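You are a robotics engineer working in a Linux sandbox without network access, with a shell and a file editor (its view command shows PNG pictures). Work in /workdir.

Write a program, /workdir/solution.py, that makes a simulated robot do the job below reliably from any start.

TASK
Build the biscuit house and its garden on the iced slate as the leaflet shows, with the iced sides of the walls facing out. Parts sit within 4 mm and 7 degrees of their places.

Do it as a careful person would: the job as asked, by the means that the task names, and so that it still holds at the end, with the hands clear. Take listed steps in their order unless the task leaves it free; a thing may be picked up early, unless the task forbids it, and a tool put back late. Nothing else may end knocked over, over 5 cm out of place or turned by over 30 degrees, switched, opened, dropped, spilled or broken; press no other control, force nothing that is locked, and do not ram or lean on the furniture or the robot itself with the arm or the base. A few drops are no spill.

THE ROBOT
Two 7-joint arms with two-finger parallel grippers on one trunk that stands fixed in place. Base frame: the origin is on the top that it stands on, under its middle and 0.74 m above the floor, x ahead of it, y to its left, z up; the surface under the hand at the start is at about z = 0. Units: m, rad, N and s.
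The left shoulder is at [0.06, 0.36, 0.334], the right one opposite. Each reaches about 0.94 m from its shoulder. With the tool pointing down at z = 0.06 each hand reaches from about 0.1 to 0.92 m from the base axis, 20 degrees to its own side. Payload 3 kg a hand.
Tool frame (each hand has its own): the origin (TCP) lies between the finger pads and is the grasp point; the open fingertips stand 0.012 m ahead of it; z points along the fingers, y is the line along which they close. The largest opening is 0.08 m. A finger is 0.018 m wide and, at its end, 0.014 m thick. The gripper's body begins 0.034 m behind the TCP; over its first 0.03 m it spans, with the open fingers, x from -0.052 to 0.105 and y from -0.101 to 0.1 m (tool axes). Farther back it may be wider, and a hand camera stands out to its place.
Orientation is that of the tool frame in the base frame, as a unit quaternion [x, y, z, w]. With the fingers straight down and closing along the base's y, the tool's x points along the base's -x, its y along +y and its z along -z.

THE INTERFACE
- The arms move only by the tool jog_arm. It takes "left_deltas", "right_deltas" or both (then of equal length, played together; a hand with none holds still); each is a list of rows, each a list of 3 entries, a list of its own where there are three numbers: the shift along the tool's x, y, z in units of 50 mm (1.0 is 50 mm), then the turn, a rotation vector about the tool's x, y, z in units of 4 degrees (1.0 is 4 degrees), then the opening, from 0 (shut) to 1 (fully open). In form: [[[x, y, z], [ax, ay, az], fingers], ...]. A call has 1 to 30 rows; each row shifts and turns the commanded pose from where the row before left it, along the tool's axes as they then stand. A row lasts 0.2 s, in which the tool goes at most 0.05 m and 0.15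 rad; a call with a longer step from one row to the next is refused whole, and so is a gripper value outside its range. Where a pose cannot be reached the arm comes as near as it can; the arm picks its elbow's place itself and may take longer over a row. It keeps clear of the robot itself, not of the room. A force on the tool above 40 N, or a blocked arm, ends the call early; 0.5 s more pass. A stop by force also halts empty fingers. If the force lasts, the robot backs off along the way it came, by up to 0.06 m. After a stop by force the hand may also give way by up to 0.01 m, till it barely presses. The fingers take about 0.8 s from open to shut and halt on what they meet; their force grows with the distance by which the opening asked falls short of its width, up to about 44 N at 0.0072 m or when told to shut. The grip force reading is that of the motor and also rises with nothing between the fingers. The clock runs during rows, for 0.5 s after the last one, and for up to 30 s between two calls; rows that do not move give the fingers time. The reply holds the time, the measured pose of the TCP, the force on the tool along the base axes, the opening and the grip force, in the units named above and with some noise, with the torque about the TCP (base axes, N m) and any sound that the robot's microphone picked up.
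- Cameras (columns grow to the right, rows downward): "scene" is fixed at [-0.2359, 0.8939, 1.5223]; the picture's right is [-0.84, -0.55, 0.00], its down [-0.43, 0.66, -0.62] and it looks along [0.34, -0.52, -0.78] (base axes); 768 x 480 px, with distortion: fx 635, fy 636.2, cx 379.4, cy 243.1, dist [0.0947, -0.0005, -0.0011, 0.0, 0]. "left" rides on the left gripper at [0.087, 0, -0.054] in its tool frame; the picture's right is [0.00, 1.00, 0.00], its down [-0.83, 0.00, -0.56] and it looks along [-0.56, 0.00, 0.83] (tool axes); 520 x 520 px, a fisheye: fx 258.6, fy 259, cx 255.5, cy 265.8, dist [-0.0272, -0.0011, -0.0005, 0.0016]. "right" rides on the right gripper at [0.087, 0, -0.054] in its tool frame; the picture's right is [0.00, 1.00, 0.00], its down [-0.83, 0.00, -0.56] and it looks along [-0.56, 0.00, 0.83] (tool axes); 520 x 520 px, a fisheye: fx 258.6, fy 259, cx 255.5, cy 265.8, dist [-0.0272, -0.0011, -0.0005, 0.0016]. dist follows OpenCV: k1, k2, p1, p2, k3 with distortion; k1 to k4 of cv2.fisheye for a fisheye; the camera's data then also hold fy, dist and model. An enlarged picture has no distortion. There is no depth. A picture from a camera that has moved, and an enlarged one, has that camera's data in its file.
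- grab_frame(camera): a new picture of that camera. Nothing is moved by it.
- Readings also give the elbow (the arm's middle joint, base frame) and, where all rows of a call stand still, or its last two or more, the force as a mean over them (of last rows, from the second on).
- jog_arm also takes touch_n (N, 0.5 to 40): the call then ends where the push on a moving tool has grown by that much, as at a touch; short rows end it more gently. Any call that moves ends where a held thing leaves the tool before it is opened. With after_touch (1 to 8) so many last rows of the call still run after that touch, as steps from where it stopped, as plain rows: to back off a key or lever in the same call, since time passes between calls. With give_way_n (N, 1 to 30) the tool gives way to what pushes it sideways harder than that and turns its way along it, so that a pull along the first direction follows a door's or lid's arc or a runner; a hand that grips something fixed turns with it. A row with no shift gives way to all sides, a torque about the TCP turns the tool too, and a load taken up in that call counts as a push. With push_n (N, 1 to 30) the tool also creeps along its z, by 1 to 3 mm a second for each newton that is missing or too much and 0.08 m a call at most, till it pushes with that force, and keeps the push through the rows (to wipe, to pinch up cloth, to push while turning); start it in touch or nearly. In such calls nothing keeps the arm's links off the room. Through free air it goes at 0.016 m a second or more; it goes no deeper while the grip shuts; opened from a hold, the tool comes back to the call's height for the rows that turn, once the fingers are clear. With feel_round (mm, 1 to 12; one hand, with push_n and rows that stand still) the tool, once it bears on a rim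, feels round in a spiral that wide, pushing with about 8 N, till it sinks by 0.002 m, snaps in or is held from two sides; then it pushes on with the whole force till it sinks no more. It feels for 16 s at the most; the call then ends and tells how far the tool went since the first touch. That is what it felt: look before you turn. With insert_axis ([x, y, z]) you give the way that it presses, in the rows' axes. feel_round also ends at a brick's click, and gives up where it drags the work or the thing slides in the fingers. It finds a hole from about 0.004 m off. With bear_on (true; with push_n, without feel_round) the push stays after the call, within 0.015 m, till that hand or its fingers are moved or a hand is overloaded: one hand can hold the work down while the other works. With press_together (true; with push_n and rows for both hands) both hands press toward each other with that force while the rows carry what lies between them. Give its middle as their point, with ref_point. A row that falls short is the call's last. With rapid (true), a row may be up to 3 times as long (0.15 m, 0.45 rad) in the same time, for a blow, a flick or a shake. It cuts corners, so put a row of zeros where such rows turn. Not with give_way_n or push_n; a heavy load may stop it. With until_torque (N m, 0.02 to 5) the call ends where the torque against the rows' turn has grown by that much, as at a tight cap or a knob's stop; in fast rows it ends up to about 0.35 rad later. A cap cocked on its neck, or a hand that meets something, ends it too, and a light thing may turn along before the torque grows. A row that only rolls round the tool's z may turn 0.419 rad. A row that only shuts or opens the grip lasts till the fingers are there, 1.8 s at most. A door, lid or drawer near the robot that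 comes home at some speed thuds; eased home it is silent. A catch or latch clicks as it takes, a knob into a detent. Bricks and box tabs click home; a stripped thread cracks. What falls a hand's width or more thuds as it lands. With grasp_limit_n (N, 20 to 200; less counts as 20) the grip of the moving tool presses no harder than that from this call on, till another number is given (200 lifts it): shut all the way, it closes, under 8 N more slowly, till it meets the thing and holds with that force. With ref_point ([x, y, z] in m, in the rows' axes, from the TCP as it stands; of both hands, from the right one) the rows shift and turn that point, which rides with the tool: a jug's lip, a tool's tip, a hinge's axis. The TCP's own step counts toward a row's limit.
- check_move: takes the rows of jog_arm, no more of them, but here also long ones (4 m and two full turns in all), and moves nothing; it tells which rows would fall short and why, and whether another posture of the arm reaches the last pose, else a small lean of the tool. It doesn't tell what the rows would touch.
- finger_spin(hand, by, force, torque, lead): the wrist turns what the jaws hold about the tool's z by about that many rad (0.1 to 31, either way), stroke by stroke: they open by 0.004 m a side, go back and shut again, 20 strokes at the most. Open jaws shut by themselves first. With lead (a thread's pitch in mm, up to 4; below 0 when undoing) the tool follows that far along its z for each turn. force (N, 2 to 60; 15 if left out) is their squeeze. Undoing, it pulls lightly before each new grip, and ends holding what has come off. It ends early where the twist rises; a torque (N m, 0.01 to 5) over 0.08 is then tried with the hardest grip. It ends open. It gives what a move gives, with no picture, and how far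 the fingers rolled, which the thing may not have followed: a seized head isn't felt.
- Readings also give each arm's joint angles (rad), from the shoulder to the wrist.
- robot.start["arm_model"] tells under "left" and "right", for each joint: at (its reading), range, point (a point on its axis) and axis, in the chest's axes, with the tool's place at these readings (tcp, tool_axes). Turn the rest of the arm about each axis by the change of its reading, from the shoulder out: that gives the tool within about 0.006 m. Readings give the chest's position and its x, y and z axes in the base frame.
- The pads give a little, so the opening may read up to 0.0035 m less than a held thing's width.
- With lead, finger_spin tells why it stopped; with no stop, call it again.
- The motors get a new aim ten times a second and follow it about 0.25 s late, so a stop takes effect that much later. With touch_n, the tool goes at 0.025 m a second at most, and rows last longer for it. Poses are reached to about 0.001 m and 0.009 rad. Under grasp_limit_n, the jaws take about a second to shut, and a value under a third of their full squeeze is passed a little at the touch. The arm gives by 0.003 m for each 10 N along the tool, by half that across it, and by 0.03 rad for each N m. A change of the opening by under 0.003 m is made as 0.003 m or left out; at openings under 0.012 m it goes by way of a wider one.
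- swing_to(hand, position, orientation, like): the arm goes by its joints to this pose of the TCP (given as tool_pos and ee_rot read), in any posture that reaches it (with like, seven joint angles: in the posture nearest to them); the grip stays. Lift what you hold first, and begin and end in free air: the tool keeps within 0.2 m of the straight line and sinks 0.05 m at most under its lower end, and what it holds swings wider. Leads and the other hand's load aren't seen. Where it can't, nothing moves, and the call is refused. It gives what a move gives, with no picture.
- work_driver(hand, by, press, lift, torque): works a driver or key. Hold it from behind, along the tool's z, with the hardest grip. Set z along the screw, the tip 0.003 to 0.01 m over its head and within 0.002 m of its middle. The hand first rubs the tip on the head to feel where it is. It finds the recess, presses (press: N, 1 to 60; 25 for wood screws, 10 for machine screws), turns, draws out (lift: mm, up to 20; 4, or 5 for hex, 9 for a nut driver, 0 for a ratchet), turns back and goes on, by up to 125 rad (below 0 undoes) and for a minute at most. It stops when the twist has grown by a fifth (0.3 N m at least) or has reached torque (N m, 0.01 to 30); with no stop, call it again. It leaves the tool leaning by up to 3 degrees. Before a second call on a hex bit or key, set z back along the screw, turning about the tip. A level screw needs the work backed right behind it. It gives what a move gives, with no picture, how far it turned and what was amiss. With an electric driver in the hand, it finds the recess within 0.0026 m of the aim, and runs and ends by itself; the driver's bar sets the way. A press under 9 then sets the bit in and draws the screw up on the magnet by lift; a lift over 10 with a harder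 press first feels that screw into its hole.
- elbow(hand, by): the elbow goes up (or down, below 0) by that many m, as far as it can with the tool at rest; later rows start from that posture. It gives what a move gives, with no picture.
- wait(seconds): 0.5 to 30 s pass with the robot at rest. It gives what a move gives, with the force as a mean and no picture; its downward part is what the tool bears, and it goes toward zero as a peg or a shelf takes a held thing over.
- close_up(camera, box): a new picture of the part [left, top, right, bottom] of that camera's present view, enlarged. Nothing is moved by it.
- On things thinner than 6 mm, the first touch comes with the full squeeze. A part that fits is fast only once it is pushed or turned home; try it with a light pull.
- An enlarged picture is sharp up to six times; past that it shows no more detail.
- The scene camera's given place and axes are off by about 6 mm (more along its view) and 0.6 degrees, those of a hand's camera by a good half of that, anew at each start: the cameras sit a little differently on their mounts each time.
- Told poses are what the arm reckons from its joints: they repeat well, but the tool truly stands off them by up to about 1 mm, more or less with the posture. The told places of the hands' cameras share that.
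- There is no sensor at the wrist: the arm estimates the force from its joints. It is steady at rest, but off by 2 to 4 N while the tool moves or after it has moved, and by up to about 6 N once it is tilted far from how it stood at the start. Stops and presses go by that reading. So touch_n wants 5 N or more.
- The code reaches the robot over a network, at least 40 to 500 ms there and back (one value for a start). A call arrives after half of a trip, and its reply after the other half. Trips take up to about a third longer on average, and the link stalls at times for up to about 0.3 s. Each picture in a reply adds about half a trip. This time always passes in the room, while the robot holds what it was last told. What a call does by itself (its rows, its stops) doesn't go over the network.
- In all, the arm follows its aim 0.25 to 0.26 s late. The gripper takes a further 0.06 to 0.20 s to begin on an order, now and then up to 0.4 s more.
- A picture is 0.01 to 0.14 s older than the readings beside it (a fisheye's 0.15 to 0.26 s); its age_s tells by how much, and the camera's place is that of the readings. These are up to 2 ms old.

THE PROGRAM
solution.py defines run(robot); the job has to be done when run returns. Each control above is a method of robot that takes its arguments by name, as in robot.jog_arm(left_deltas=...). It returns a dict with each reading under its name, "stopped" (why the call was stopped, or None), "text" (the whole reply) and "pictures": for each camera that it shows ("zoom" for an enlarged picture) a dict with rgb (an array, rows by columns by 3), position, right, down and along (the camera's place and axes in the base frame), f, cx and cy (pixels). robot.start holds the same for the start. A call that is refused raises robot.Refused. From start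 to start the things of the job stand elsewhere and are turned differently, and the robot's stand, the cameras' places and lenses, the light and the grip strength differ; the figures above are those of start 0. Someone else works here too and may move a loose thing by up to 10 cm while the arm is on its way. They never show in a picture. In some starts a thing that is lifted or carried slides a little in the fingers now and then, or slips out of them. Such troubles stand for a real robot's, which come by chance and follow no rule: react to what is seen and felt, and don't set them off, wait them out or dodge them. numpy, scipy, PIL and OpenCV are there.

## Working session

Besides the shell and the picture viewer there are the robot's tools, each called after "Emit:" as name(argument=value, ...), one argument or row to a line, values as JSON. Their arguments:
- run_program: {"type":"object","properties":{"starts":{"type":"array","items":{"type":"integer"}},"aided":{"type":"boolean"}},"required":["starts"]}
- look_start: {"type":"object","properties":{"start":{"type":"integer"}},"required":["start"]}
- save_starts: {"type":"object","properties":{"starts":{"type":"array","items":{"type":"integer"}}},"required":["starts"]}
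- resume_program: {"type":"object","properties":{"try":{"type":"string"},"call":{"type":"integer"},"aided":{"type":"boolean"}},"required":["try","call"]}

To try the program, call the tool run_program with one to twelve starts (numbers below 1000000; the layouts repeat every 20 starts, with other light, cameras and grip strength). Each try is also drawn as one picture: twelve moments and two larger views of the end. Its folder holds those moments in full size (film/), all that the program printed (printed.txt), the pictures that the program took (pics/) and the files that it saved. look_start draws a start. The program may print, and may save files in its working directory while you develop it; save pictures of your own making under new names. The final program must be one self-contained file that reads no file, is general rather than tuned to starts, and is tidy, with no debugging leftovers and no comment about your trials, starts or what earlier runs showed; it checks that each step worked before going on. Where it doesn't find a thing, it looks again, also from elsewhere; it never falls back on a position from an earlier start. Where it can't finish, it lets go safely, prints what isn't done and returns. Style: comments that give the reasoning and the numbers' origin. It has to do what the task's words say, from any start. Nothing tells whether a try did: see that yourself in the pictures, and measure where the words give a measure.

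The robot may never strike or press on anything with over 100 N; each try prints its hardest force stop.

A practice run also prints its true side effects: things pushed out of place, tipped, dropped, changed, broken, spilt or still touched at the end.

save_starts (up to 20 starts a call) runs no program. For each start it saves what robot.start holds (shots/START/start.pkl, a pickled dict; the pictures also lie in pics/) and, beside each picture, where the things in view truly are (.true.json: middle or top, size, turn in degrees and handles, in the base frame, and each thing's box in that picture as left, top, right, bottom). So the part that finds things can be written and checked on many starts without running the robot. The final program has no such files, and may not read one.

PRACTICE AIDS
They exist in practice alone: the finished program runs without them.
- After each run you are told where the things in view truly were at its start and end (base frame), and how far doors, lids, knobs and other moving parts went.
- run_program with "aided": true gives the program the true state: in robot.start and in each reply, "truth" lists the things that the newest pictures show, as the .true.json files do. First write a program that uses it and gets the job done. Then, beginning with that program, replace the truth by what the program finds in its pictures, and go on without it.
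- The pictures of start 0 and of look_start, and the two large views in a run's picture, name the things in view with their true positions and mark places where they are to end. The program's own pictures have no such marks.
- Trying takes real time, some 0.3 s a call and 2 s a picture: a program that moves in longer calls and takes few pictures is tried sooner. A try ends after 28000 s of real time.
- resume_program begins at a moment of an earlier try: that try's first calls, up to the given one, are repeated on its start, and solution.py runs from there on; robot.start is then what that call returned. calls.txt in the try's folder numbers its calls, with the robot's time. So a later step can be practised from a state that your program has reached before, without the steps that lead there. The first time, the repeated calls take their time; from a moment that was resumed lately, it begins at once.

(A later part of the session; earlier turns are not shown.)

```bash
cd /workdir; for k in roll tip; do for s in 49 51 43 47; do echo -n "$k $s: "; grep -h " X $k" runs/022_start$s/log.txt | sed 's/^.* X [a-z]* //' | awk '{printf "%s>%.1f:%s/%s", $2,$3,$4,$5; if (($6-$4)^2>0.04||($7-$5)^2>4) printf " w%s/%s",$6,$7; if (($8-$6)^2>0.04||($9-$7)^2>4) printf " m%s/%s",$8,$9; printf " t%.1f|",$10}'; echo; done; done
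```

```text
roll 49: 16.1>12.7:11.9/3.9 t1.3|17.8>13.0:13.6/1.3 t1.1|17.5>12.6:11.9/4.2 t1.1|18.9>13.7:14.0/0.0 t1.0|16.8>12.0:8.0/17.6 w11.9/0.1 t1.2|21.0>12.8:12.9/0.2 t1.0|16.1>12.2:11.9/0.1 t1.3|16.1>12.6:12.9/0.0 t1.3|16.1>12.5:11.9/0.0 t1.4|17.1>12.1:11.9/0.0 t1.0|17.1>13.7:14.0/0.0 t1.3|17.8>13.5:12.9/0.1 t1.0|18.9>13.6:14.0/0.1 t1.0|19.9>12.2:11.9/0.0 t1.0|18.9>13.6:14.0/0.0 t1.0|18.9>13.5:12.9/0.1 t1.0|17.8>12.7:12.9/0.1 t1.0|19.9>12.2:11.9/0.1 t1.0|19.9>12.3:11.9/0.1 t1.0|21.0>13.3:12.9/0.1 t1.0|17.8>12.7:12.9/0.1 t1.0|17.1>13.6:14.0/0.1 t1.3|17.1>12.4:11.9/0.0 t1.0|16.1>12.8:12.9/0.2 t1.4|17.8>12.8:12.9/0.1 t1.0|21.0>12.7:12.9/0.0 t1.0|17.1>12.5:12.9/0.1 t1.0|17.8>13.2:12.9/0.1 t1.0|16.1>12.0:11.9/0.0 t1.0|17.8>13.3:12.9/0.0 t1.0|
roll 51: 18.0>13.2:13.2/1.2 w13.4/0.5 t1.7|21.4>13.3:13.7/1.3 t6.3|16.8>12.4:11.8/4.2 t1.9|16.8>13.3:13.7/0.2 t1.5|17.8>12.4:11.8/4.4 t1.9|20.6>13.0:13.2/1.7 t1.7|16.3>12.2:11.5/4.5 t1.9|17.5>12.4:11.8/4.6 t1.9|15.6>12.4:11.8/3.5 t1.5|16.8>13.0:13.2/1.9 t1.5|18.2>13.3:13.7/0.7 t1.7|20.6>13.0:13.2/2.2 t1.7|20.4>12.7:13.0/2.3 t1.7|20.9>12.4:11.8/3.7 t1.8|18.7>13.3:13.7/0.4 t1.8|18.7>13.6:13.7/0.1 t1.7|20.6>13.1:13.2/2.3 t1.7|17.3>13.5:13.7/0.4 t1.5|16.8>12.9:13.2/2.0 t1.5|16.3>13.1:11.8/3.8 t1.5|20.9>13.1:13.4/1.8 t1.7|17.3>12.8:13.0/1.8 t1.7|16.1>12.2:12.5/1.6 t1.5|18.7>13.6:13.7/0.4 t1.7|20.6>13.1:13.2/1.8 t1.7|21.4>13.3:13.7/1.0 t6.3|16.8>12.8:13.2/1.8 t1.5|16.3>12.5:12.7/1.6 t1.5|18.0>13.2:13.4/1.7 t1.8|20.4>12.0:11.8/0.1 t2.2|
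roll 43: 18.6>13.6:13.8/0.3 t1.0|18.6>13.7:13.8/0.1 t1.0|16.7>12.7:13.2/2.1 t1.0|21.3>13.3:13.8/1.6 t1.1|21.6>13.2:13.8/0.2 t5.7|20.8>13.0:13.2/1.6 t1.0|17.3>12.1:12.7/1.9 t1.0|16.7>12.2:12.4/2.1 t1.0|16.5>13.2:13.8/1.6 t1.3|16.7>13.0:13.2/2.0 t1.3|18.1>13.2:13.8/1.9 t0.8|16.7>12.1:12.4/2.7 t1.0|16.2>12.8:11.6/4.4 t1.3|20.8>12.9:13.2/1.1 t1.0|21.1>12.7:11.6/4.9 t1.2|19.7>12.1:12.4/2.6 t0.9|21.3>13.6:13.8/1.2 t1.0|21.6>13.5:13.8/0.1 t5.5|21.6>13.5:13.8/0.1 t5.6|20.8>13.1:13.0/1.7 t0.9|21.1>12.8:11.6/4.3 t0.9|16.7>13.6:13.8/0.2 t1.3|20.8>12.8:13.0/0.9 t0.9|18.1>13.5:14.0/0.0 t1.0|18.1>12.8:13.2/0.6 t1.0|18.1>13.2:13.5/1.0 m13.8/1.8 t1.0|17.8>13.0:13.2/2.0 t0.8|18.1>13.5:13.2/0.6 t1.0|21.3>13.6:13.5/1.0 w13.8/1.4 t0.9|17.8>12.7:13.0/1.1 t1.0|
roll 47: 15.8>12.4:12.6/2.6 t1.2|20.5>12.9:13.0/1.5 t1.0|15.8>12.1:12.6/2.6 t1.3|16.6>13.2:11.9/4.5 t1.3|19.8>12.2:12.6/2.5 t1.0|16.6>12.8:13.0/1.4 t1.2|16.9>12.4:12.6/2.7 t0.9|15.5>12.3:11.5/5.4 t1.3|20.9>12.3:11.9/5.0 t1.2|17.6>12.7:11.5/5.3 t1.2|16.6>13.2:13.3/2.1 t1.2|17.3>12.5:12.6/2.1 t1.0|16.6>13.4:13.7/0.0 t1.3|20.9>12.7:11.9/5.6 t1.2|15.8>12.8:13.3/1.5 t1.3|17.3>13.5:13.7/1.6 t1.2|17.6>12.1:11.9/0.0 t1.7|19.8>12.1:11.9/0.1 t1.0|15.8>12.5:13.0/0.0 t1.3|20.9>12.5:13.0/0.1 t0.9|18.0>13.2:13.0/0.1 t1.0|18.0>13.0:13.0/0.0 t0.8|16.9>12.0:11.9/0.1 t1.2|19.8>12.2:11.9/0.0 t0.9|15.8>12.9:13.0/0.1 t1.3|20.9>12.6:13.0/0.0 t1.0|19.8>12.1:11.9/0.1 t1.0|19.8>12.1:11.9/0.2 t0.9|15.8>12.6:13.0/0.1 t1.3|16.9>13.3:13.0/0.0 t1.3|
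tip 49: 22.0>19.0:17.5/1.9 w19.2/0.0 t1.1|24.5>19.3:19.2/0.1 t1.0|24.5>18.9:19.2/0.0 t1.0|24.5>19.8:19.2/0.1 t1.0|23.4>18.5:18.5/0.2 t1.0|27.3>19.1:19.2/0.0 t1.0|22.4>18.6:18.5/0.2 t1.3|22.4>19.0:19.2/0.0 t1.4|22.4>18.9:18.5/0.0 t0.8|23.4>18.6:18.5/0.1 t1.0|23.4>19.8:19.2/0.0 t0.8|24.5>19.6:19.2/0.0 t1.0|24.5>19.8:19.2/0.0 t1.0|26.2>18.7:18.5/0.0 t1.2|24.5>19.8:19.2/0.0 t1.0|24.5>19.7:19.2/0.0 t1.0|24.5>19.1:19.2/0.0 t1.0|26.2>18.7:18.5/0.1 t1.0|26.2>18.7:18.5/0.0 t1.0|27.3>19.5:19.2/0.1 t1.0|24.5>19.1:19.2/0.0 t1.0|23.4>19.7:19.2/0.0 t1.4|22.4>18.8:18.5/0.0 t1.3|22.4>19.1:19.2/0.1 t1.3|24.5>19.1:19.2/0.0 t1.0|27.3>19.0:19.2/0.1 t1.0|24.5>18.9:18.5/0.0 t1.0|24.5>19.4:19.2/0.0 t1.0|22.4>18.5:18.5/0.1 t0.8|24.5>19.5:19.2/0.0 t1.0|
tip 51: 
tip 43: 25.1>19.7:20.0/0.1 t1.1|25.1>19.8:20.0/0.1 t1.0|23.2>19.0:19.7/1.6 t1.0|27.5>19.5:19.7/0.8 t1.0|27.8>19.5:19.7/0.2 t0.9|26.7>19.2:19.4/2.8 t1.0|23.5>18.6:19.4/3.6 t0.9|23.5>18.6:19.2/2.8 t1.0|23.5>19.4:19.7/1.4 t1.3|22.7>19.2:19.7/0.3 t1.3|24.8>19.4:19.7/0.1 t1.0|22.7>18.6:19.4/3.0 t1.0|22.4>19.1:18.9/8.9 t1.2|27.0>19.2:19.4/1.5 m19.7/2.5 t1.0|26.7>19.0:19.4/2.7 t0.9|26.5>18.6:19.2/3.6 t1.0|27.3>19.8:19.7/1.1 t1.0|27.8>19.6:19.7/0.3 t1.0|27.8>19.6:19.7/0.1 t1.0|27.8>19.4:19.7/0.0 t1.0|26.7>19.1:19.4/2.6 t1.0|23.5>19.7:19.7/1.2 t1.2|26.7>19.1:19.4/2.9 t1.0|24.3>19.6:19.7/0.8 t1.0|23.8>19.1:19.4/2.4 t1.0|24.3>19.4:19.7/0.9 t1.0|24.6>19.3:19.7/0.2 t0.9|24.6>19.7:19.7/0.0 t1.0|27.8>19.7:19.7/0.0 t0.9|23.8>19.1:19.4/2.2 t1.0|
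tip 47: 22.0>18.8:19.1/1.2 t1.3|27.4>19.2:19.4/0.4 t1.0|22.3>18.5:19.1/3.0 t1.3|23.0>19.4:19.1/1.0 t1.3|26.3>18.7:19.1/3.6 t1.0|23.0>19.1:19.1/0.8 t1.3|24.1>18.8:18.4/8.0 t1.1|22.3>18.8:18.7/1.5 t1.2|26.6>18.7:19.1/0.9 t5.5|24.1>19.0:19.1/0.8 t1.0|23.0>19.4:19.1/0.2 t1.3|24.1>18.9:19.1/0.1 t5.6|23.0>19.6:19.1/0.1 t1.3|27.0>19.0:19.1/0.1 t1.2|22.0>19.1:19.1/0.1 t1.3|23.0>19.6:20.2/0.1 t1.3|23.0>18.6:18.7/2.1 t1.2|26.6>18.6:19.1/0.9 t0.9|22.0>18.9:19.1/0.3 t1.2|27.0>18.9:19.1/0.3 t5.6|24.1>19.4:19.1/0.3 t0.8|24.1>19.2:19.1/0.0 t1.0|23.0>18.5:18.7/2.4 t1.0|26.6>18.7:19.1/1.2 t0.9|23.0>19.2:19.1/0.2 t1.2|27.0>19.0:19.1/0.2 t0.9|27.0>18.6:18.4/7.9 t1.0|26.3>18.5:18.7/2.1 t1.0|22.7>19.0:18.7/0.8 t1.3|23.0>19.5:19.8/0.0 t1.3|
```

```bash
cd /workdir; wc -l src/*.py dev/hooks.py; cat dev/mk.sh; cat src/a_head.py src/b_shapes.py
```

```text
   102 src/a_head.py
   331 src/b_shapes.py
    99 src/c_kin.py
   142 src/d_view.py
   147 src/e_arm.py
   212 src/f_slate.py
   343 src/g_parts.py
   185 src/h_paths.py
   143 src/i_grasps.py
   282 src/j_looking.py
   372 src/k_building.py
    64 dev/hooks.py
  2422 total
cd /workdir && cat src/*.py dev/hooks.py $1 > solution.py && python -c "import ast;ast.parse(open('solution.py').read())" && python -m pyflakes solution.py 2>/dev/null | grep -v redefinition | head
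"""Builds the biscuit house and its garden on the iced slate, in the leaflet's order.

The hand cameras are first calibrated on the slate. Every part is then found by its colour,
measured by fitting its outline, taken with a grasp that suits both its rack and its place,
measured again in the fingers together with the slate, and lowered under a force guard.
Lengths are in m, angles in rad, poses are 4x4 matrices in the base frame.
"""
import functools
import itertools
import math
from math import pi, radians

import cv2
import numpy as np
from numpy.linalg import inv, norm
from scipy.ndimage import maximum_filter1d
from scipy.optimize import least_squares
from scipy.spatial.transform import Rotation

HANDS = ("left", "right")
OTHER = {"left": "right", "right": "left"}
X, Y, Z = np.eye(3)


class Trouble(Exception):
    """A step did not work; the caller looks again and retries, or gives the part up."""


def note(*words):
    pass


keep = show = note


# ---------------------------------------------------------------- poses

def shift(x=0.0, y=0.0, z=0.0):
    T = np.eye(4)
    T[:3, 3] = x, y, z
    return T


def turn(rotvec):
    T = np.eye(4)
    T[:3, :3] = Rotation.from_rotvec(rotvec).as_matrix()
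    return T


def planar(x, y, z, yaw=0.0):
    return shift(x, y, z) @ turn(yaw * Z)


def raised(pose, height):
    return shift(z=height) @ pose


def apply(T, points):
    return np.asarray(points, float) @ T[:3, :3].T + T[:3, 3]


def rotvec_of(T):
    return Rotation.from_matrix(T[:3, :3]).as_rotvec()


def yaw_of(T):
    return math.atan2(T[1, 0], T[0, 0])


def unit(v):
    return v / (norm(v, axis=-1, keepdims=True) + 1e-12)


def level(heading):
    return np.array([math.cos(heading), math.sin(heading), 0.0])


def tool_down(heading, lean=0.0):
    """Fingers down, the camera looking along `heading`; a lean above 0 tips the wrist that way."""
    return turn(heading * Z) @ turn((pi + lean) * Y)


def nudge(six):
    """The pose for a shift (first three numbers) and a rotation vector (last three)."""
    return shift(*six[:3]) @ turn(six[3:])


def blend(A, B, share):
    """The pose that lies so far on the straight way from A to B."""
    T = A @ turn(share * rotvec_of(inv(A) @ B))
    T[:3, 3] += share * (B[:3, 3] - A[:3, 3])
    return T


def apart(A, B):
    """Distance and angle between two poses."""
    return norm(A[:3, 3] - B[:3, 3]), norm(rotvec_of(inv(A) @ B))


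def is_within(errors, limits):
    return all(error < limit for error, limit in zip(errors, limits))


# ---------------------------------------------------------------- solids, for clearance and sight

class Solids:
    """Boxes and upright cylinders: a pose, half sizes and a flag for round ones each."""

    def __init__(self, poses=(), halves=(), rounds=()):
        self.poses = np.reshape(poses, (-1, 4, 4))
        self.halves = np.reshape(halves, (-1, 3))
        self.rounds = np.array(rounds, bool)

    def __add__(self, other):
        return Solids(np.r_[self.poses, other.poses], np.r_[self.halves, other.halves],
                      np.r_[self.rounds, other.rounds])

    def at(self, T):
        return Solids(T @ self.poses, self.halves, self.rounds)

    def grown(self, by):
        return Solids(self.poses, self.halves + by, self.rounds)

    def only(self, keep):
        return Solids(self.poses[keep], self.halves[keep], self.rounds[keep])

    def near(self, point, reach):
        return self.only(self.distances(point[None])[:, 0] < reach)

    def beyond(self, point, reach):
        return self.only(self.distances(point[None])[:, 0] >= reach)

    def above(self, height):
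        """The solids that reach higher than this."""
        return self.only(self.poses[:, 2, 3] + (np.abs(self.poses[:, 2, :3]) * self.halves).sum(1) > height)

    def _local(self, points):
        return (points - self.poses[:, None, :3, 3]) @ self.poses[:, :3, :3]

    def distances(self, points):
        """Signed distance of every point (columns) from every solid (rows)."""
        local = np.abs(self._local(points))
        local[self.rounds, :, 0] = np.hypot(local[self.rounds, :, 0], local[self.rounds, :, 1])
        local[self.rounds, :, 1] = 0
        over = local - self.halves[:, None]
        x, y, z = over[..., 0], over[..., 1], over[..., 2]
        out = np.sqrt(np.maximum(x, 0) ** 2 + np.maximum(y, 0) ** 2 + np.maximum(z, 0) ** 2)
        return out + np.minimum(np.maximum(np.maximum(x, y), z), 0)

    def distance(self, points):
        flat = np.reshape(points, (-1, 3))
        return self.distances(flat).min(0, initial=1.0).reshape(np.shape(points)[:-1])

    def hide(self, eye, points, grow=0.001):
        """Which points are hidden from the eye (slab test; the last 2 mm of a ray don't count)."""
        start = self._local(eye[None])
        step = self._local(points - 0.002 * unit(points - eye)) - start + 1e-12
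        half = self.halves[:, None] + grow
        a, b = (-half - start) / step, (half - start) / step
        enter, leave = np.minimum(a, b).max(2), np.maximum(a, b).min(2)
        return ((enter < leave) & (enter < 1) & (leave > 0)).any(0)

    def skin(self, spacing):
        """Points all over the solids' faces."""
        out = []
        for T, half, is_round in zip(self.poses, self.halves, self.rounds):
            axes = [np.linspace(-1, 1, int(2 * h / spacing) + 2) for h in half]
            grid = np.stack(np.meshgrid(*axes), -1).reshape(-1, 3)
            grid = grid[np.abs(grid).max(1) > 0.999]
            if is_round:
                grid[:, :2] /= np.maximum(norm(grid[:, :2], axis=1, keepdims=True), 1)
            out.append(apply(T, grid * half))
        return np.concatenate(out)


def box(x, y, z, is_round=False):
    """A box from its ranges; a single number r stands for -r to r."""
    spans = np.array([(-s, s) if np.isscalar(s) else sorted(s) for s in (x, y, z)], float)
    return Solids([shift(*spans.mean(1))], [np.diff(spans)[:, 0] / 2], [is_round])


def post(radius, z):
    return box(radius, radius, z, True)


def union(solids):
    return sum(solids, Solids())


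# The hand in its tool frame, measured on one hand with the other's camera. It lies within the
# robot's data (body from 0.034 behind the TCP, x -0.052 to 0.105, y +-0.101).
PALM = box(0.024, 0.101, (-0.034, -0.055)) + box(0.031, 0.102, (-0.055, -0.100))
HAND_BODY = union([
    PALM,
    box((-0.053, -0.024), 0.019, (-0.042, -0.084)),                             # box on its back
    box((0.074, 0.110), 0.016, (-0.046, -0.084)),                               # camera
    box((0.030, 0.075), 0.010, (-0.066, -0.100)),                               # camera stalk
    box(0.046, 0.095, (-0.100, -0.150))])                                       # flange
PAD_MIDDLE, PAD_END = 0.0035, 0.012     # the pads run from -0.005 to 0.012 along the tool
MAX_GAP = 0.08


def fingers(gap):
    """Both fingers: a pad 16 mm thick, then a shank that slants outwards."""
    steps = [(0.009, 0.0, 0.016, (-0.005, PAD_END)), (0.010, 0.008, 0.022, (-0.014, -0.005)),
             (0.011, 0.011, 0.027, (-0.034, -0.014))]
    return union(box(x, (side * (gap / 2 + a), side * (gap / 2 + b)), z)
                 for side in (1, -1) for x, a, b, z in steps)


@functools.cache
def finger_skin(gap, spacing=0.004):
    return fingers(gap).skin(spacing)


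BODY_SKIN = HAND_BODY.skin(0.009)
COARSE_BODY_SKIN = HAND_BODY.skin(0.035)


# ---------------------------------------------------------------- the parts

class Mesh:
    """Lofts (stacks of anticlockwise rings) with points along their edges, to predict outlines."""

    def __init__(self, lofts, spacing=0.002):
        self.faces = []
        for rings in map(np.array, lofts):
            self.faces += [rings[0][::-1], rings[-1]]
            for low, high in zip(rings, rings[1:]):
                self.faces += [np.array([low[i - 1], low[i], high[i], high[i - 1]])
                               for i in range(len(low))]
        edges = {}
        for face in self.faces:
            normal = unit(np.cross(face, np.roll(face, -1, 0)).sum(0))
            for a, b in zip(face, np.roll(face, -1, 0)):
                edges.setdefault(tuple(sorted([tuple(a), tuple(b)])), []).append(normal)
        rows = []
        for (a, b), normals in edges.items():
            a, b = np.array(a), np.array(b)
            n = max(1, round(norm(b - a) / spacing))
            rows += [[a + (b - a) * (i + 0.5) / n, unit(b - a), *normals] for i in range(n)]
        self.points, self.tangents, self.normals_a, self.normals_b = np.swapaxes(rows, 0, 1)


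def lathe(profile, section=(1.0,) * 24):
    """Rings for (radius, height) pairs; `section` scales the radius round the circle."""
    angles = np.arange(len(section)) * 2 * pi / len(section)
    ring = np.c_[np.cos(angles) * section, np.sin(angles) * section, 0 * angles]
    return [r * ring + z * Z for r, z in profile]


def slab(right_half, thickness):
    """An upright biscuit from the right half of its outline (x, z)."""
    outline = list(right_half) + [(-x, z) for x, z in reversed(right_half) if x > 0]
    return [[(x, y, z) for x, z in outline] for y in (thickness / 2, -thickness / 2)]


class Kind:
    """What is known of one sort of part. Its frame has the origin under its middle and z up;
    the icing of a wall or gable is on its -y side.

    grips: (heading, point between the pads, width there, cost). turns: the angles about its z that
    leave it looking the same. leans: those of the tool, in degrees, that suit it. rack: what holds
    it on its board, so high above that as `rest` says; a part without one may lie about anywhere.
    """

    def __init__(self, name, colours, lofts, solids, grips, turns, leans, rack=None, rest=0.0):
        self.name, self.colours, self.mesh, self.solids = name, colours, Mesh(lofts), solids
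        self.grips, self.turns, self.leans = grips, turns, np.radians(leans)
        self.is_loose, self.is_round = rack is None, len(turns) > 6
        self.is_fragile = name in ("wafer roll", "meringue tip")
        self.rack, self.rest = rack or Solids(), rest
        self.skin = solids.skin(0.012)
        self.middle = (self.mesh.points.max(0) + self.mesh.points.min(0)) / 2
        self.radius = norm(self.mesh.points - self.middle, axis=1).max()
        # It is looked for near its top, where neighbours hide least of it.
        self.slice = 0.008 if self.is_loose else 0.8 * self.mesh.points[:, 2].max()


def around(n):
    return np.arange(n) * 2 * pi / n


def grips(headings, height, width, x=0.0, cost=0.0):
    return [(h, np.array([x, 0.0, height]), width, cost + 10 * abs(x)) for h in headings]


def rails(half_length):
    return box(half_length, 0.009, (0, 0.008))


# All sizes below were read off close-ups from several sides, to about 0.3 mm.
ROOF_PITCH = radians(35)
GABLE_OUTLINE = [(0.050, 0), (0.050, 0.036), (0.065, 0.0445), (0.0695, 0.051), (0.0655, 0.0545),
                 (0.0605, 0.048), (0.003, 0.088)]
GABLE_SOLIDS = union([box(0.050, 0.003, (0, 0.055)), box(0.0695, 0.003, (0.040, 0.0545))] + [
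    box((0, side * 0.069), 0.003, (-0.030, 0)).at(shift(z=0.089) @ turn(side * ROOF_PITCH * Y))
    for side in (1, -1)])
FENCE_OUTLINE = [(0.025, 0)] + [(0.025 - 0.00625 * i, 0.032 if i % 2 else 0.027) for i in range(5)]
STAR_SECTION = (1.0, 0.925, 0.832, 0.795, 0.832, 0.925) * 6     # every 10 degrees, a point on +x
STAR_THICKNESS = 0.011
TIP_SECTION = (1.0, 0.88) * 8
ALONG_X = turn(pi / 2 * Y)
WIDE_LEANS, SMALL_LEANS = range(-30, 60, 10), range(-30, 40, 10)


def gable(name):
    return Kind(name, "biscuit", [slab(GABLE_OUTLINE, 0.006)], GABLE_SOLIDS,
                grips(around(2), 0.078, 0.006), [0.0], SMALL_LEANS, rails(0.03))


def star(name, radius):
    # It is best taken across two valleys, where flat pads centre it; else it may turn in the grip.
    askew = [a for i, a in enumerate(around(24)) if i % 4]
    return Kind(name, "green", [lathe([(radius, 0), (radius, STAR_THICKNESS)], STAR_SECTION)],
                post(0.92 * radius, (0, STAR_THICKNESS)),
                grips(around(6), 0.0105, 1.73 * radius) + grips(askew, 0.0105, 1.97 * radius, cost=2.0),
                around(6), WIDE_LEANS)


DOOR_GABLE, WINDOW_GABLE = gable("door gable"), gable("round window gable")
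WALL = Kind("wall", "biscuit", [slab([(0.046, 0), (0.046, 0.052)], 0.006)], box(0.046, 0.003, (0, 0.052)),
            [g for x in (0, -0.015, 0.015) for g in grips(around(2), 0.046, 0.006, x)], [0.0], SMALL_LEANS,
            rails(0.03))
ROOF = Kind("roof", "chocolate",
            [[[(0.035, -0.065, z), (0.035, 0.065, z), (-0.035, 0.065, z), (-0.035, -0.065, z)]
              for z in (0, 0.006)]],
            box(0.035, 0.065, (0, 0.006)) + post(0.009, (0.006, 0.026)),
            grips(around(8), 0.017, 0.018), around(2), (-30, -15, 0, 15, 30),
            box(0.035, 0.065, (-0.008, 0)), rest=0.008)
# Points and tangents of the four scalloped lines of icing on a roof, which show better than its edges.
ROOF_PIPING = np.swapaxes([[(side * (x + 0.004 * math.sin(a % pi)), 0.02 * a / pi, 0.0065),
                            unit(np.array([side * 0.004 * math.cos(a % pi), 0.02 / pi, 0]))]
                           for side in (1, -1) for x in (0.016, 0.028) for a in np.arange(-23.5, 24) * pi / 8], 0, 1)
ROLL = Kind("wafer roll", "wafer",
            [[apply(shift(z=0.007) @ ALONG_X, r) for r in lathe([(0.007, -0.06), (0.007, 0.06)])]],
            post(0.007, (-0.06, 0.06)).at(shift(z=0.007) @ ALONG_X),
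            [g for x in (0, -0.022, 0.022, -0.055, 0.055) for g in grips(around(2), 0.012, 0.014, x)],
            around(2), WIDE_LEANS,
            union(box(0.004, 0.013, (-0.007, 0.005)).at(shift(x)) for x in (-0.04, 0.04)), rest=0.007)
STICK = Kind("chocolate stick", "chocolate", [lathe([(0.004, 0), (0.004, 0.071), (0.003, 0.072)])],
             post(0.004, (0, 0.072)), grips(around(12), 0.058, 0.008), around(12), SMALL_LEANS,
             post(0.011, (0, 0.015)))
STARS = [star("large star", 0.0285), star("medium star", 0.0235), star("small star", 0.0185),
         star("tiny star", 0.0135)]
TIP = Kind("meringue tip", "meringue",
           [lathe([(0.0103, 0), (0.0103, 0.016)], TIP_SECTION), lathe([(0.0095, 0.0161), (0.001, 0.033)])],
           post(0.010, (0, 0.020)) + post(0.006, (0.020, 0.033)),
           grips(around(16), 0.0105, 0.0198), around(16), WIDE_LEANS)
SNOWMAN = Kind("snowman", "sugar red chocolate",
               [lathe([(0.0135, 0), (0.0135, 0.018), (0.011, 0.023), (0.010, 0.026), (0.010, 0.0365),
                       (0.0078, 0.040), (0.007, 0.0401), (0.006, 0.048)])],
               post(0.0135, (0, 0.024)) + post(0.010, (0.024, 0.040)) + post(0.007, (0.040, 0.048)),
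               grips(around(12), 0.035, 0.020), around(12), WIDE_LEANS)
# A fence is taken by its ends, askew where room is short: across its faces the palm would meet the roof.
FENCE = Kind("fence", "wafer", [slab(FENCE_OUTLINE, 0.006)], box(0.025, 0.003, (0, 0.032)),
             [g for a in np.radians([0, -10, 10, -20, 20]) for height in (0.0235, 0.028)
              for g in grips(around(2) + pi / 2 + a, height, 0.050, cost=5 * abs(a) + 100 * (height - 0.0235))],
             around(2), range(-30, 35, 5), rails(0.018))

# The slate's frame: origin under its middle, x along its long side, the fences on its -y side.
SLATE_HALF, SLATE_TOP = (0.130, 0.100), 0.012
ICING_HALF, ICING_TOP = (0.1253, 0.0954), 0.015
SEAT = 0.016        # the floor of the grooves and sockets
HOUSE, FLOOR_HALF, RAIL_TOP = (-0.042, 0.026), (0.0429, 0.0465), 0.025
SOCKET, SOCKET_TOP, SOCKET_BORE = (0.090, 0.030), 0.028, 0.0042
RING, RING_TOP, RING_BORE = (0.085, -0.062), 0.021, 0.0142
FENCE_SLOTS, FENCE_SLOT_HALF, FENCE_RAIL_TOP = [(-0.088, -0.080), (0.004, -0.080)], (0.0253, 0.0032), 0.023
SLATE_SOLIDS = union([box(*SLATE_HALF, (0, ICING_TOP)),
                      box(0.056, 0.059, (ICING_TOP, RAIL_TOP)).at(shift(*HOUSE)),
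                      post(0.011, (ICING_TOP, SOCKET_TOP)).at(shift(*SOCKET)),
                      post(0.019, (ICING_TOP, RING_TOP)).at(shift(*RING))]
                     + [box(0.031, 0.009, (ICING_TOP, FENCE_RAIL_TOP)).at(shift(*s)) for s in FENCE_SLOTS])
BOARD_HALF, BOARD_TOP = (0.140, 0.130), 0.010


HOVER = 0.012       # a held part is measured so far above the mouth of its place
STICK_TOP = SEAT + 0.072


class Place:
    """Where a part belongs on the slate, and its way there: it is measured at the first pose,
    lined up 3 mm over the mouth, which lies `depth` above its seat, and let go `drop` above that."""

    def __init__(self, kind, pose, depth, drop=0.0):
        self.kind, self.pose = kind, pose
        self.part, self.is_done = None, False       # what sits there, and whether it sits well enough
        self.way = [raised(pose, height) for height in (depth + HOVER, depth + 0.003, drop)]
        self.is_slot = abs(pose[2, 3] - SEAT) < 1e-6
        self.is_in_tree = math.dist(pose[:2, 3], SOCKET) < 1e-6
        self.failures = []      # the arms and grasps with which it could not be filled
        self.mendings = self.drags = 0


def wall_place(house, side):
    # A wall has only 0.5 mm of play between the gables, whose edges are 60 mm high there. So it
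    # goes down between them askew, which leaves 3 mm, and is straightened over its groove.
    place = Place(WALL, house @ planar(side * 0.0466, 0, 0, side * pi / 2), RAIL_TOP - SEAT)
    askew = house @ planar(side * 0.028, 0, 0, side * pi / 2 + radians(23))
    place.way[:1] = [raised(askew, 0.095), raised(askew, 0.020)]
    return place


def roof_place(house, side):
    # A roof's lower edge rests in the corner of the gables' hooks, which are 8 mm high. It comes
    # down 3 mm uphill of them, and is let go 1 mm from them and 1 mm above the gables.
    slope = house @ shift(side * 0.0605, 0, 0.048) @ turn(side * ROOF_PITCH * Y)
    place = Place(ROOF, slope @ shift(-side * 0.035), 0)
    place.way = [place.pose @ shift(-side * uphill, 0, above)
                 for uphill, above in ((0.003, 0.018), (0.003, 0.004), (0.001, 0.001))]
    return place


def tree_place(kind, tier):
    # The palm, 48 mm above a held star's underside, must stay 4 mm over the stick's top:
    # the lowest stars slide down the rest by themselves.
    seat = SOCKET_TOP + tier * STAR_THICKNESS
    return Place(kind, shift(*SOCKET, seat), STICK_TOP - seat, max(0.0007, STICK_TOP - 0.044 - seat))


def leaflet():
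    """The places in the order of the leaflet's steps 2 to 10 (step 1 is the slate itself)."""
    house, groove = shift(*HOUSE, SEAT), RAIL_TOP - SEAT
    return [[Place(WINDOW_GABLE, house @ planar(0, 0.0501, 0, pi), groove),
             Place(DOOR_GABLE, house @ planar(0, -0.0501, 0), groove)],
            [wall_place(house, side) for side in (1, -1)],
            [roof_place(house, side) for side in (1, -1)],
            # The roll lies in the notch between the roofs; the fingertips must stay above them.
            [Place(ROLL, house @ planar(0, 0, 0.0888, pi / 2), 0.005, 0.0025)],
            [Place(STICK, shift(*SOCKET, SEAT), SOCKET_TOP - SEAT)],
            *([tree_place(kind, tier)] for tier, kind in enumerate(STARS + [TIP])),
            [Place(FENCE, shift(*slot, SEAT), FENCE_RAIL_TOP - SEAT) for slot in FENCE_SLOTS]
            + [Place(SNOWMAN, shift(*RING, SEAT), RING_TOP - SEAT)]]
```

```bash
cd /workdir; cat src/e_arm.py dev/hooks.py
```

```text
# ---------------------------------------------------------------- the robot's controls

ROW_SHIFT, ROW_TURN = 0.05, radians(4)      # the units of jog_arm's rows
FAST, SLOW, CREEP = 0.03, 0.004, 0.001      # m per row of 0.2 s
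GUARD = 7.0         # N; the force reading wanders by up to 4 N while the arm moves
GRIP_FORCE = 20     # N; the lowest limit there is, as everything here is food
NO_LIMIT = 200      # only without a limit do the jaws go straight to the opening asked
PINCH_FORCE = 2.5   # N; enough for a fragile part of a few grams, while soft food dents from 7 N on


class Arm:
    """One arm's state and its moves. Moves are made relative to the measured pose, which takes
    out the offset of about 1 mm between the commanded pose and the reached one."""

    def __init__(self, hand, robot, arms):
        self.hand, self.robot, self.arms = hand, robot, arms
        self.kinematics = Kinematics(hand, robot.start)
        self.side = np.sign(self.kinematics.shoulder[1])
        self.read(robot.start)
        self.eye = Eye(robot.start["pictures"][hand], self.pose)
        self.opening = min(self.gap, MAX_GAP)
        self.load = None        # the part in the fingers
        self.grasp = None       # the tool's pose in that part's frame
        self.held_gap = None    # what the fingers read when they took it

    @property
    def other(self):
        return self.arms[OTHER[self.hand]]

    def read(self, reply):
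        if self.hand + "_tool_pos" in reply:
            self.pose = shift(*reply[self.hand + "_tool_pos"])
            self.pose[:3, :3] = Rotation.from_quat(reply[self.hand + "_ee_rot"]).as_matrix()
            self.joints = np.array(reply[self.hand + "_joint angles"], float)
            self.gap = float(reply[self.hand + "_finger_gap"])
            self.squeeze = float(reply[self.hand + "_finger_force"])

    def call(self, control, **arguments):
        reply = getattr(self.robot, control)(**arguments)
        for arm in self.arms.values():
            arm.read(reply)
        for arm in self.arms.values():
            # Fingers have lost their part if they closed further than a turned star would let them,
            # or if the force of a pinch is gone.
            if arm.load and (arm.gap < 0.5 * arm.held_gap or arm.load.kind.is_fragile and arm.squeeze < 0.4):
                arm.load = None
                raise Trouble("it slipped out of the fingers")
        return reply

    def bodies(self, joints=None):
        """Hand and links as solids; a link's sphere becomes a cube a little smaller than it."""
        tools, spheres = self.kinematics.forward(self.joints if joints is None else joints)
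        links = Solids([shift(*c) for c in spheres[0]], np.outer(0.9 * RADII, np.ones(3)), 0 * RADII)
        return (HAND_BODY + fingers(self.gap)).at(tools[0]) + links

    def rows(self, poses, pace):
        """Rows along straight pieces through these poses; a turn counts with a lever of 0.1 m."""
        rows, last = [], self.pose
        for start, end in zip([self.pose] + poses, poses):
            length, angle = apart(start, end)
            count = math.ceil(max(length / pace, angle / min(10 * pace, 0.14), 1e-6))
            for i in range(1, count + 1):
                pose = blend(start, end, i / count)
                step, last = inv(last) @ pose, pose
                rows.append([(step[:3, 3] / ROW_SHIFT).tolist(), (rotvec_of(step) / ROW_TURN).tolist(),
                             self.opening / MAX_GAP])
        return rows

    def move(self, *poses, pace=FAST, guard=None):
        """Goes through the poses; tells whether it got to the last one without being stopped."""
        rows = self.rows(list(poses), pace)
        options = {"touch_n": guard} if guard else {}
        for first in range(0, len(rows), 30):
            reply = self.call("jog_arm", **{self.hand + "_deltas": rows[first:first + 30]}, **options)
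            if reply["stopped"]:
                note("stopped", self.hand, reply["stopped"], np.round(self.pose[:3, 3] - poses[-1][:3, 3], 4))
                if "on something" in reply["stopped"]:
                    raise Trouble("the %s arm leant on something" % self.hand)
                return False
        length, angle = apart(self.pose, poses[-1])
        return length < 0.006 and angle < radians(3)

    def settle(self, pose, within=0.0004):
        """Removes what is left of the error. The joints stick and slip by about 0.3 mm, so a whole
        correction would overshoot."""
        for _ in range(3):
            if is_within(apart(self.pose, pose), (within, radians(0.35))):
                break
            self.move(blend(self.pose, pose, 0.7), pace=SLOW)

    def feel_in(self):
        """Presses a jammed part down in a spiral of 2 mm, until it finds its slot and is home."""
        still = [[0, 0, 0], [0, 0, 0], self.opening / MAX_GAP]
        reply = self.call("jog_arm", **{self.hand + "_deltas": [still] * 2}, push_n=6, feel_round=2,
                          insert_axis=(-self.pose[2, :3]).tolist())
        note("  felt", reply["text"].splitlines()[-2:])

    def swing(self, joints):
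        """Goes to a posture by the joints; gives False if the robot finds no way there."""
        pose, before = self.kinematics.forward(joints)[0][0], self.joints
        try:
            reply = self.call("swing_to", hand=self.hand, position=pose[:3, 3].tolist(), like=joints.tolist(),
                              orientation=Rotation.from_matrix(pose[:3, :3]).as_quat().tolist())
        except self.robot.Refused as refusal:
            note("refused", refusal, self.hand, self.joints, joints, self.other.joints)
            return False
        if reply["stopped"]:
            back = np.clip(before - self.joints, -0.08, 0.08)
            self.move(self.kinematics.forward(self.joints + back)[0][0])
            raise Trouble("the %s arm was stopped on its way" % self.hand)
        return True

    def rest(self):
        """After a swing the arm still creeps by up to 1 mm for half a second."""
        self.call("wait", seconds=0.5)

    def set_fingers(self, opening):
        self.opening = float(np.clip(opening, 0, MAX_GAP))
        still = [[0, 0, 0], [0, 0, 0], self.opening / MAX_GAP]
        self.call("jog_arm", **{self.hand + "_deltas": [still] * 4}, grasp_limit_n=NO_LIMIT if opening else GRIP_FORCE)

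    def pinch(self, width):
        """Takes a part that 20 N would crush. Jaws and pads press with 2 to 3.5 N for each mm that the
        opening falls short of its width. It is met to 0.6 mm, and only from 3 mm away or more."""
        for short in (0.0013, 0.002, 0.0027):
            self.set_fingers(width + 0.004)
            self.set_fingers(width - short)
            note("  pinch", short, self.gap, self.squeeze)
            if self.squeeze > PINCH_FORCE:
                break

    def open_wide(self):
        """Takes the fingers out of the middle of the camera's picture."""
        if self.opening < MAX_GAP:
            self.set_fingers(MAX_GAP)

    def snap(self, points=None):
        """A picture, enlarged to these points unless they fill most of the fisheye anyway."""
        box = None if points is None else self.eye.box_round(points, self.pose)
        if box is None or box[2] - box[0] > 360:
            picture = self.call("grab_frame", camera=self.hand)["pictures"][self.hand]
        else:
            picture = self.call("close_up", camera=self.hand, box=box)["pictures"]["zoom"]
        own_hand = (PALM + fingers(self.gap)).at(self.pose)
        return View(picture, self.eye, own_hand + self.bodies().beyond(self.pose[:3, 3], 0.25) + MAST
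                    + self.other.bodies())


# ---- development hooks
import pickle,time,traceback,os
np.set_printoptions(precision=4,suppress=True,linewidth=200)
LOG=open('log.txt','w');CALLS=[0];T0=time.time();CLOCK=[0]
os.makedirs('k',exist_ok=True)
TROUBLES=[0]
def note(*w):
    TROUBLES[0]+=w[0]=='TROUBLE'
    print('%4d'%CALLS[0],*w,file=LOG,flush=True)
def show(T): return '['+' '.join('%.1f'%v for v in np.r_[T[:3,3]*1000,np.degrees(rotvec_of(T))])+']'
def freeze(v): return {k:x for k,x in v.__dict__.items() if k not in('open_pixels','colour_odds')}|{'lens':v.lens.__dict__,'eye':{k:x for k,x in v.eye.__dict__.items() if k!='lens'},'robot_bodies':v.robot_bodies.__dict__,'rgb':cv2.imencode('.png',v.rgb)[1]}
def keep(tag,kind,pose,views,solids):
    pickle.dump((tag,kind.name,pose,[freeze(v) for v in views],solids.__dict__),open('k/%04d_%s_%s.pkl'%(CALLS[0],tag,kind.name.replace(' ','')),'wb'))
TRACE=open('trace.txt','w')
USUAL=('head pan','clock','left_','right_','chest','stops so far','left joints allow','right joints allow')
CAP=[6000];MAXT=[4]
class Cap(BaseException): pass
_call=Arm.call
def call(self,control,**a):
    CALLS[0]+=1
    if time.time()-T0>CAP[0] or TROUBLES[0]>MAXT[0]: raise Cap()
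    try: r=_call(self,control,**a)
    except Trouble:
        note('SLIP at',control,self.hand,show(self.pose),'other',show(self.other.pose),'clock',CLOCK[0]);raise
    CLOCK[0]=r.get('clock',CLOCK[0])
    odd=[l for l in r['text'].splitlines() if not l.startswith(USUAL)]
    print(CALLS[0],CLOCK[0],round(time.time()-T0),control,self.hand,show(self.pose),self.joints,a.get('like') and np.array(a['like']),self.gap,r.get(self.hand+'_ft_force'),odd if control not in('close_up','grab_frame') else '',file=TRACE,flush=True)
    if control not in('close_up','grab_frame','check_move') and odd: note('   !!',control,self.hand,' | '.join(odd)[:330],'F',r.get(self.hand+'_ft_force'),'gap',self.gap)
    return r
Arm.call=call
_read=Scene.read_bench
def read_bench(self,views):
    keep('survey',WALL,self.slate,views,self.part_solids());_read(self,views)
Scene.read_bench=read_bench
def all_places(b): return b.places
def dump_state(b):
    s=b.scene;P=all_places(b)
    pickle.dump(dict(eyes=[(a.eye.correction,a.eye.white) for a in b.arms],slate=s.slate,boards=s.boards,racks=s.racks.__dict__,room=s.room.__dict__,area=s.area,joints=[a.joints for a in b.arms],
        parts=[(p.kind.name,p.pose,P.index(p.place) if p.place in P else None) for p in s.parts],done=[p.part is not None for p in P]),open('k/%04d_state.pkl'%CALLS[0],'wb'))
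def load_state(b,f):
    d=pickle.load(open(f,'rb'));s=b.scene;P=all_places(b);K={p.kind.name:p.kind for p in P}
    for a,e in zip(b.arms,d['eyes']):a.eye.correction,a.eye.white=e
    s.slate,s.boards,s.area=d['slate'],d['boards'],d['area'];s.racks=Solids();s.racks.__dict__.update(d['racks']);s.room=Solids();s.room.__dict__.update(d['room'])
    s.parts=[]
    for p,x in zip(P,d['done']):p.part=x or None
    for n,T,i in d['parts']:
        p=Part(K[n],T);s.parts.append(p)
        if i is not None:p.place=P[i];P[i].part=p;P[i].is_done=True
    return d
_fill=Builder.fill
def fill(self,place):
    dump_state(self);note('== FILL',place.kind.name,'clock',CLOCK[0],'real',round(time.time()-T0));return _fill(self,place)
Builder.fill=fill
def layout(robot):
    return min(range(20),key=lambda n:norm(np.subtract(pickle.load(open('/workdir/shots/%d/start.pkl'%n,'rb'))['left_tool_pos'],robot.start['left_tool_pos'])))
_run=run
def run(robot):
    note('cwd',os.getcwd(),'layout',int(os.getcwd().split('start')[-1].split('_')[0])%20)
    try:_run(robot)
    except Cap: note('CAP');print('dev cap')
    except Exception: note(traceback.format_exc());print(traceback.format_exc()[-600:])
    note('END real',round(time.time()-T0),'cpu',round(time.process_time()),'MB',__import__('resource').getrusage(0).ru_maxrss//1000)
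```

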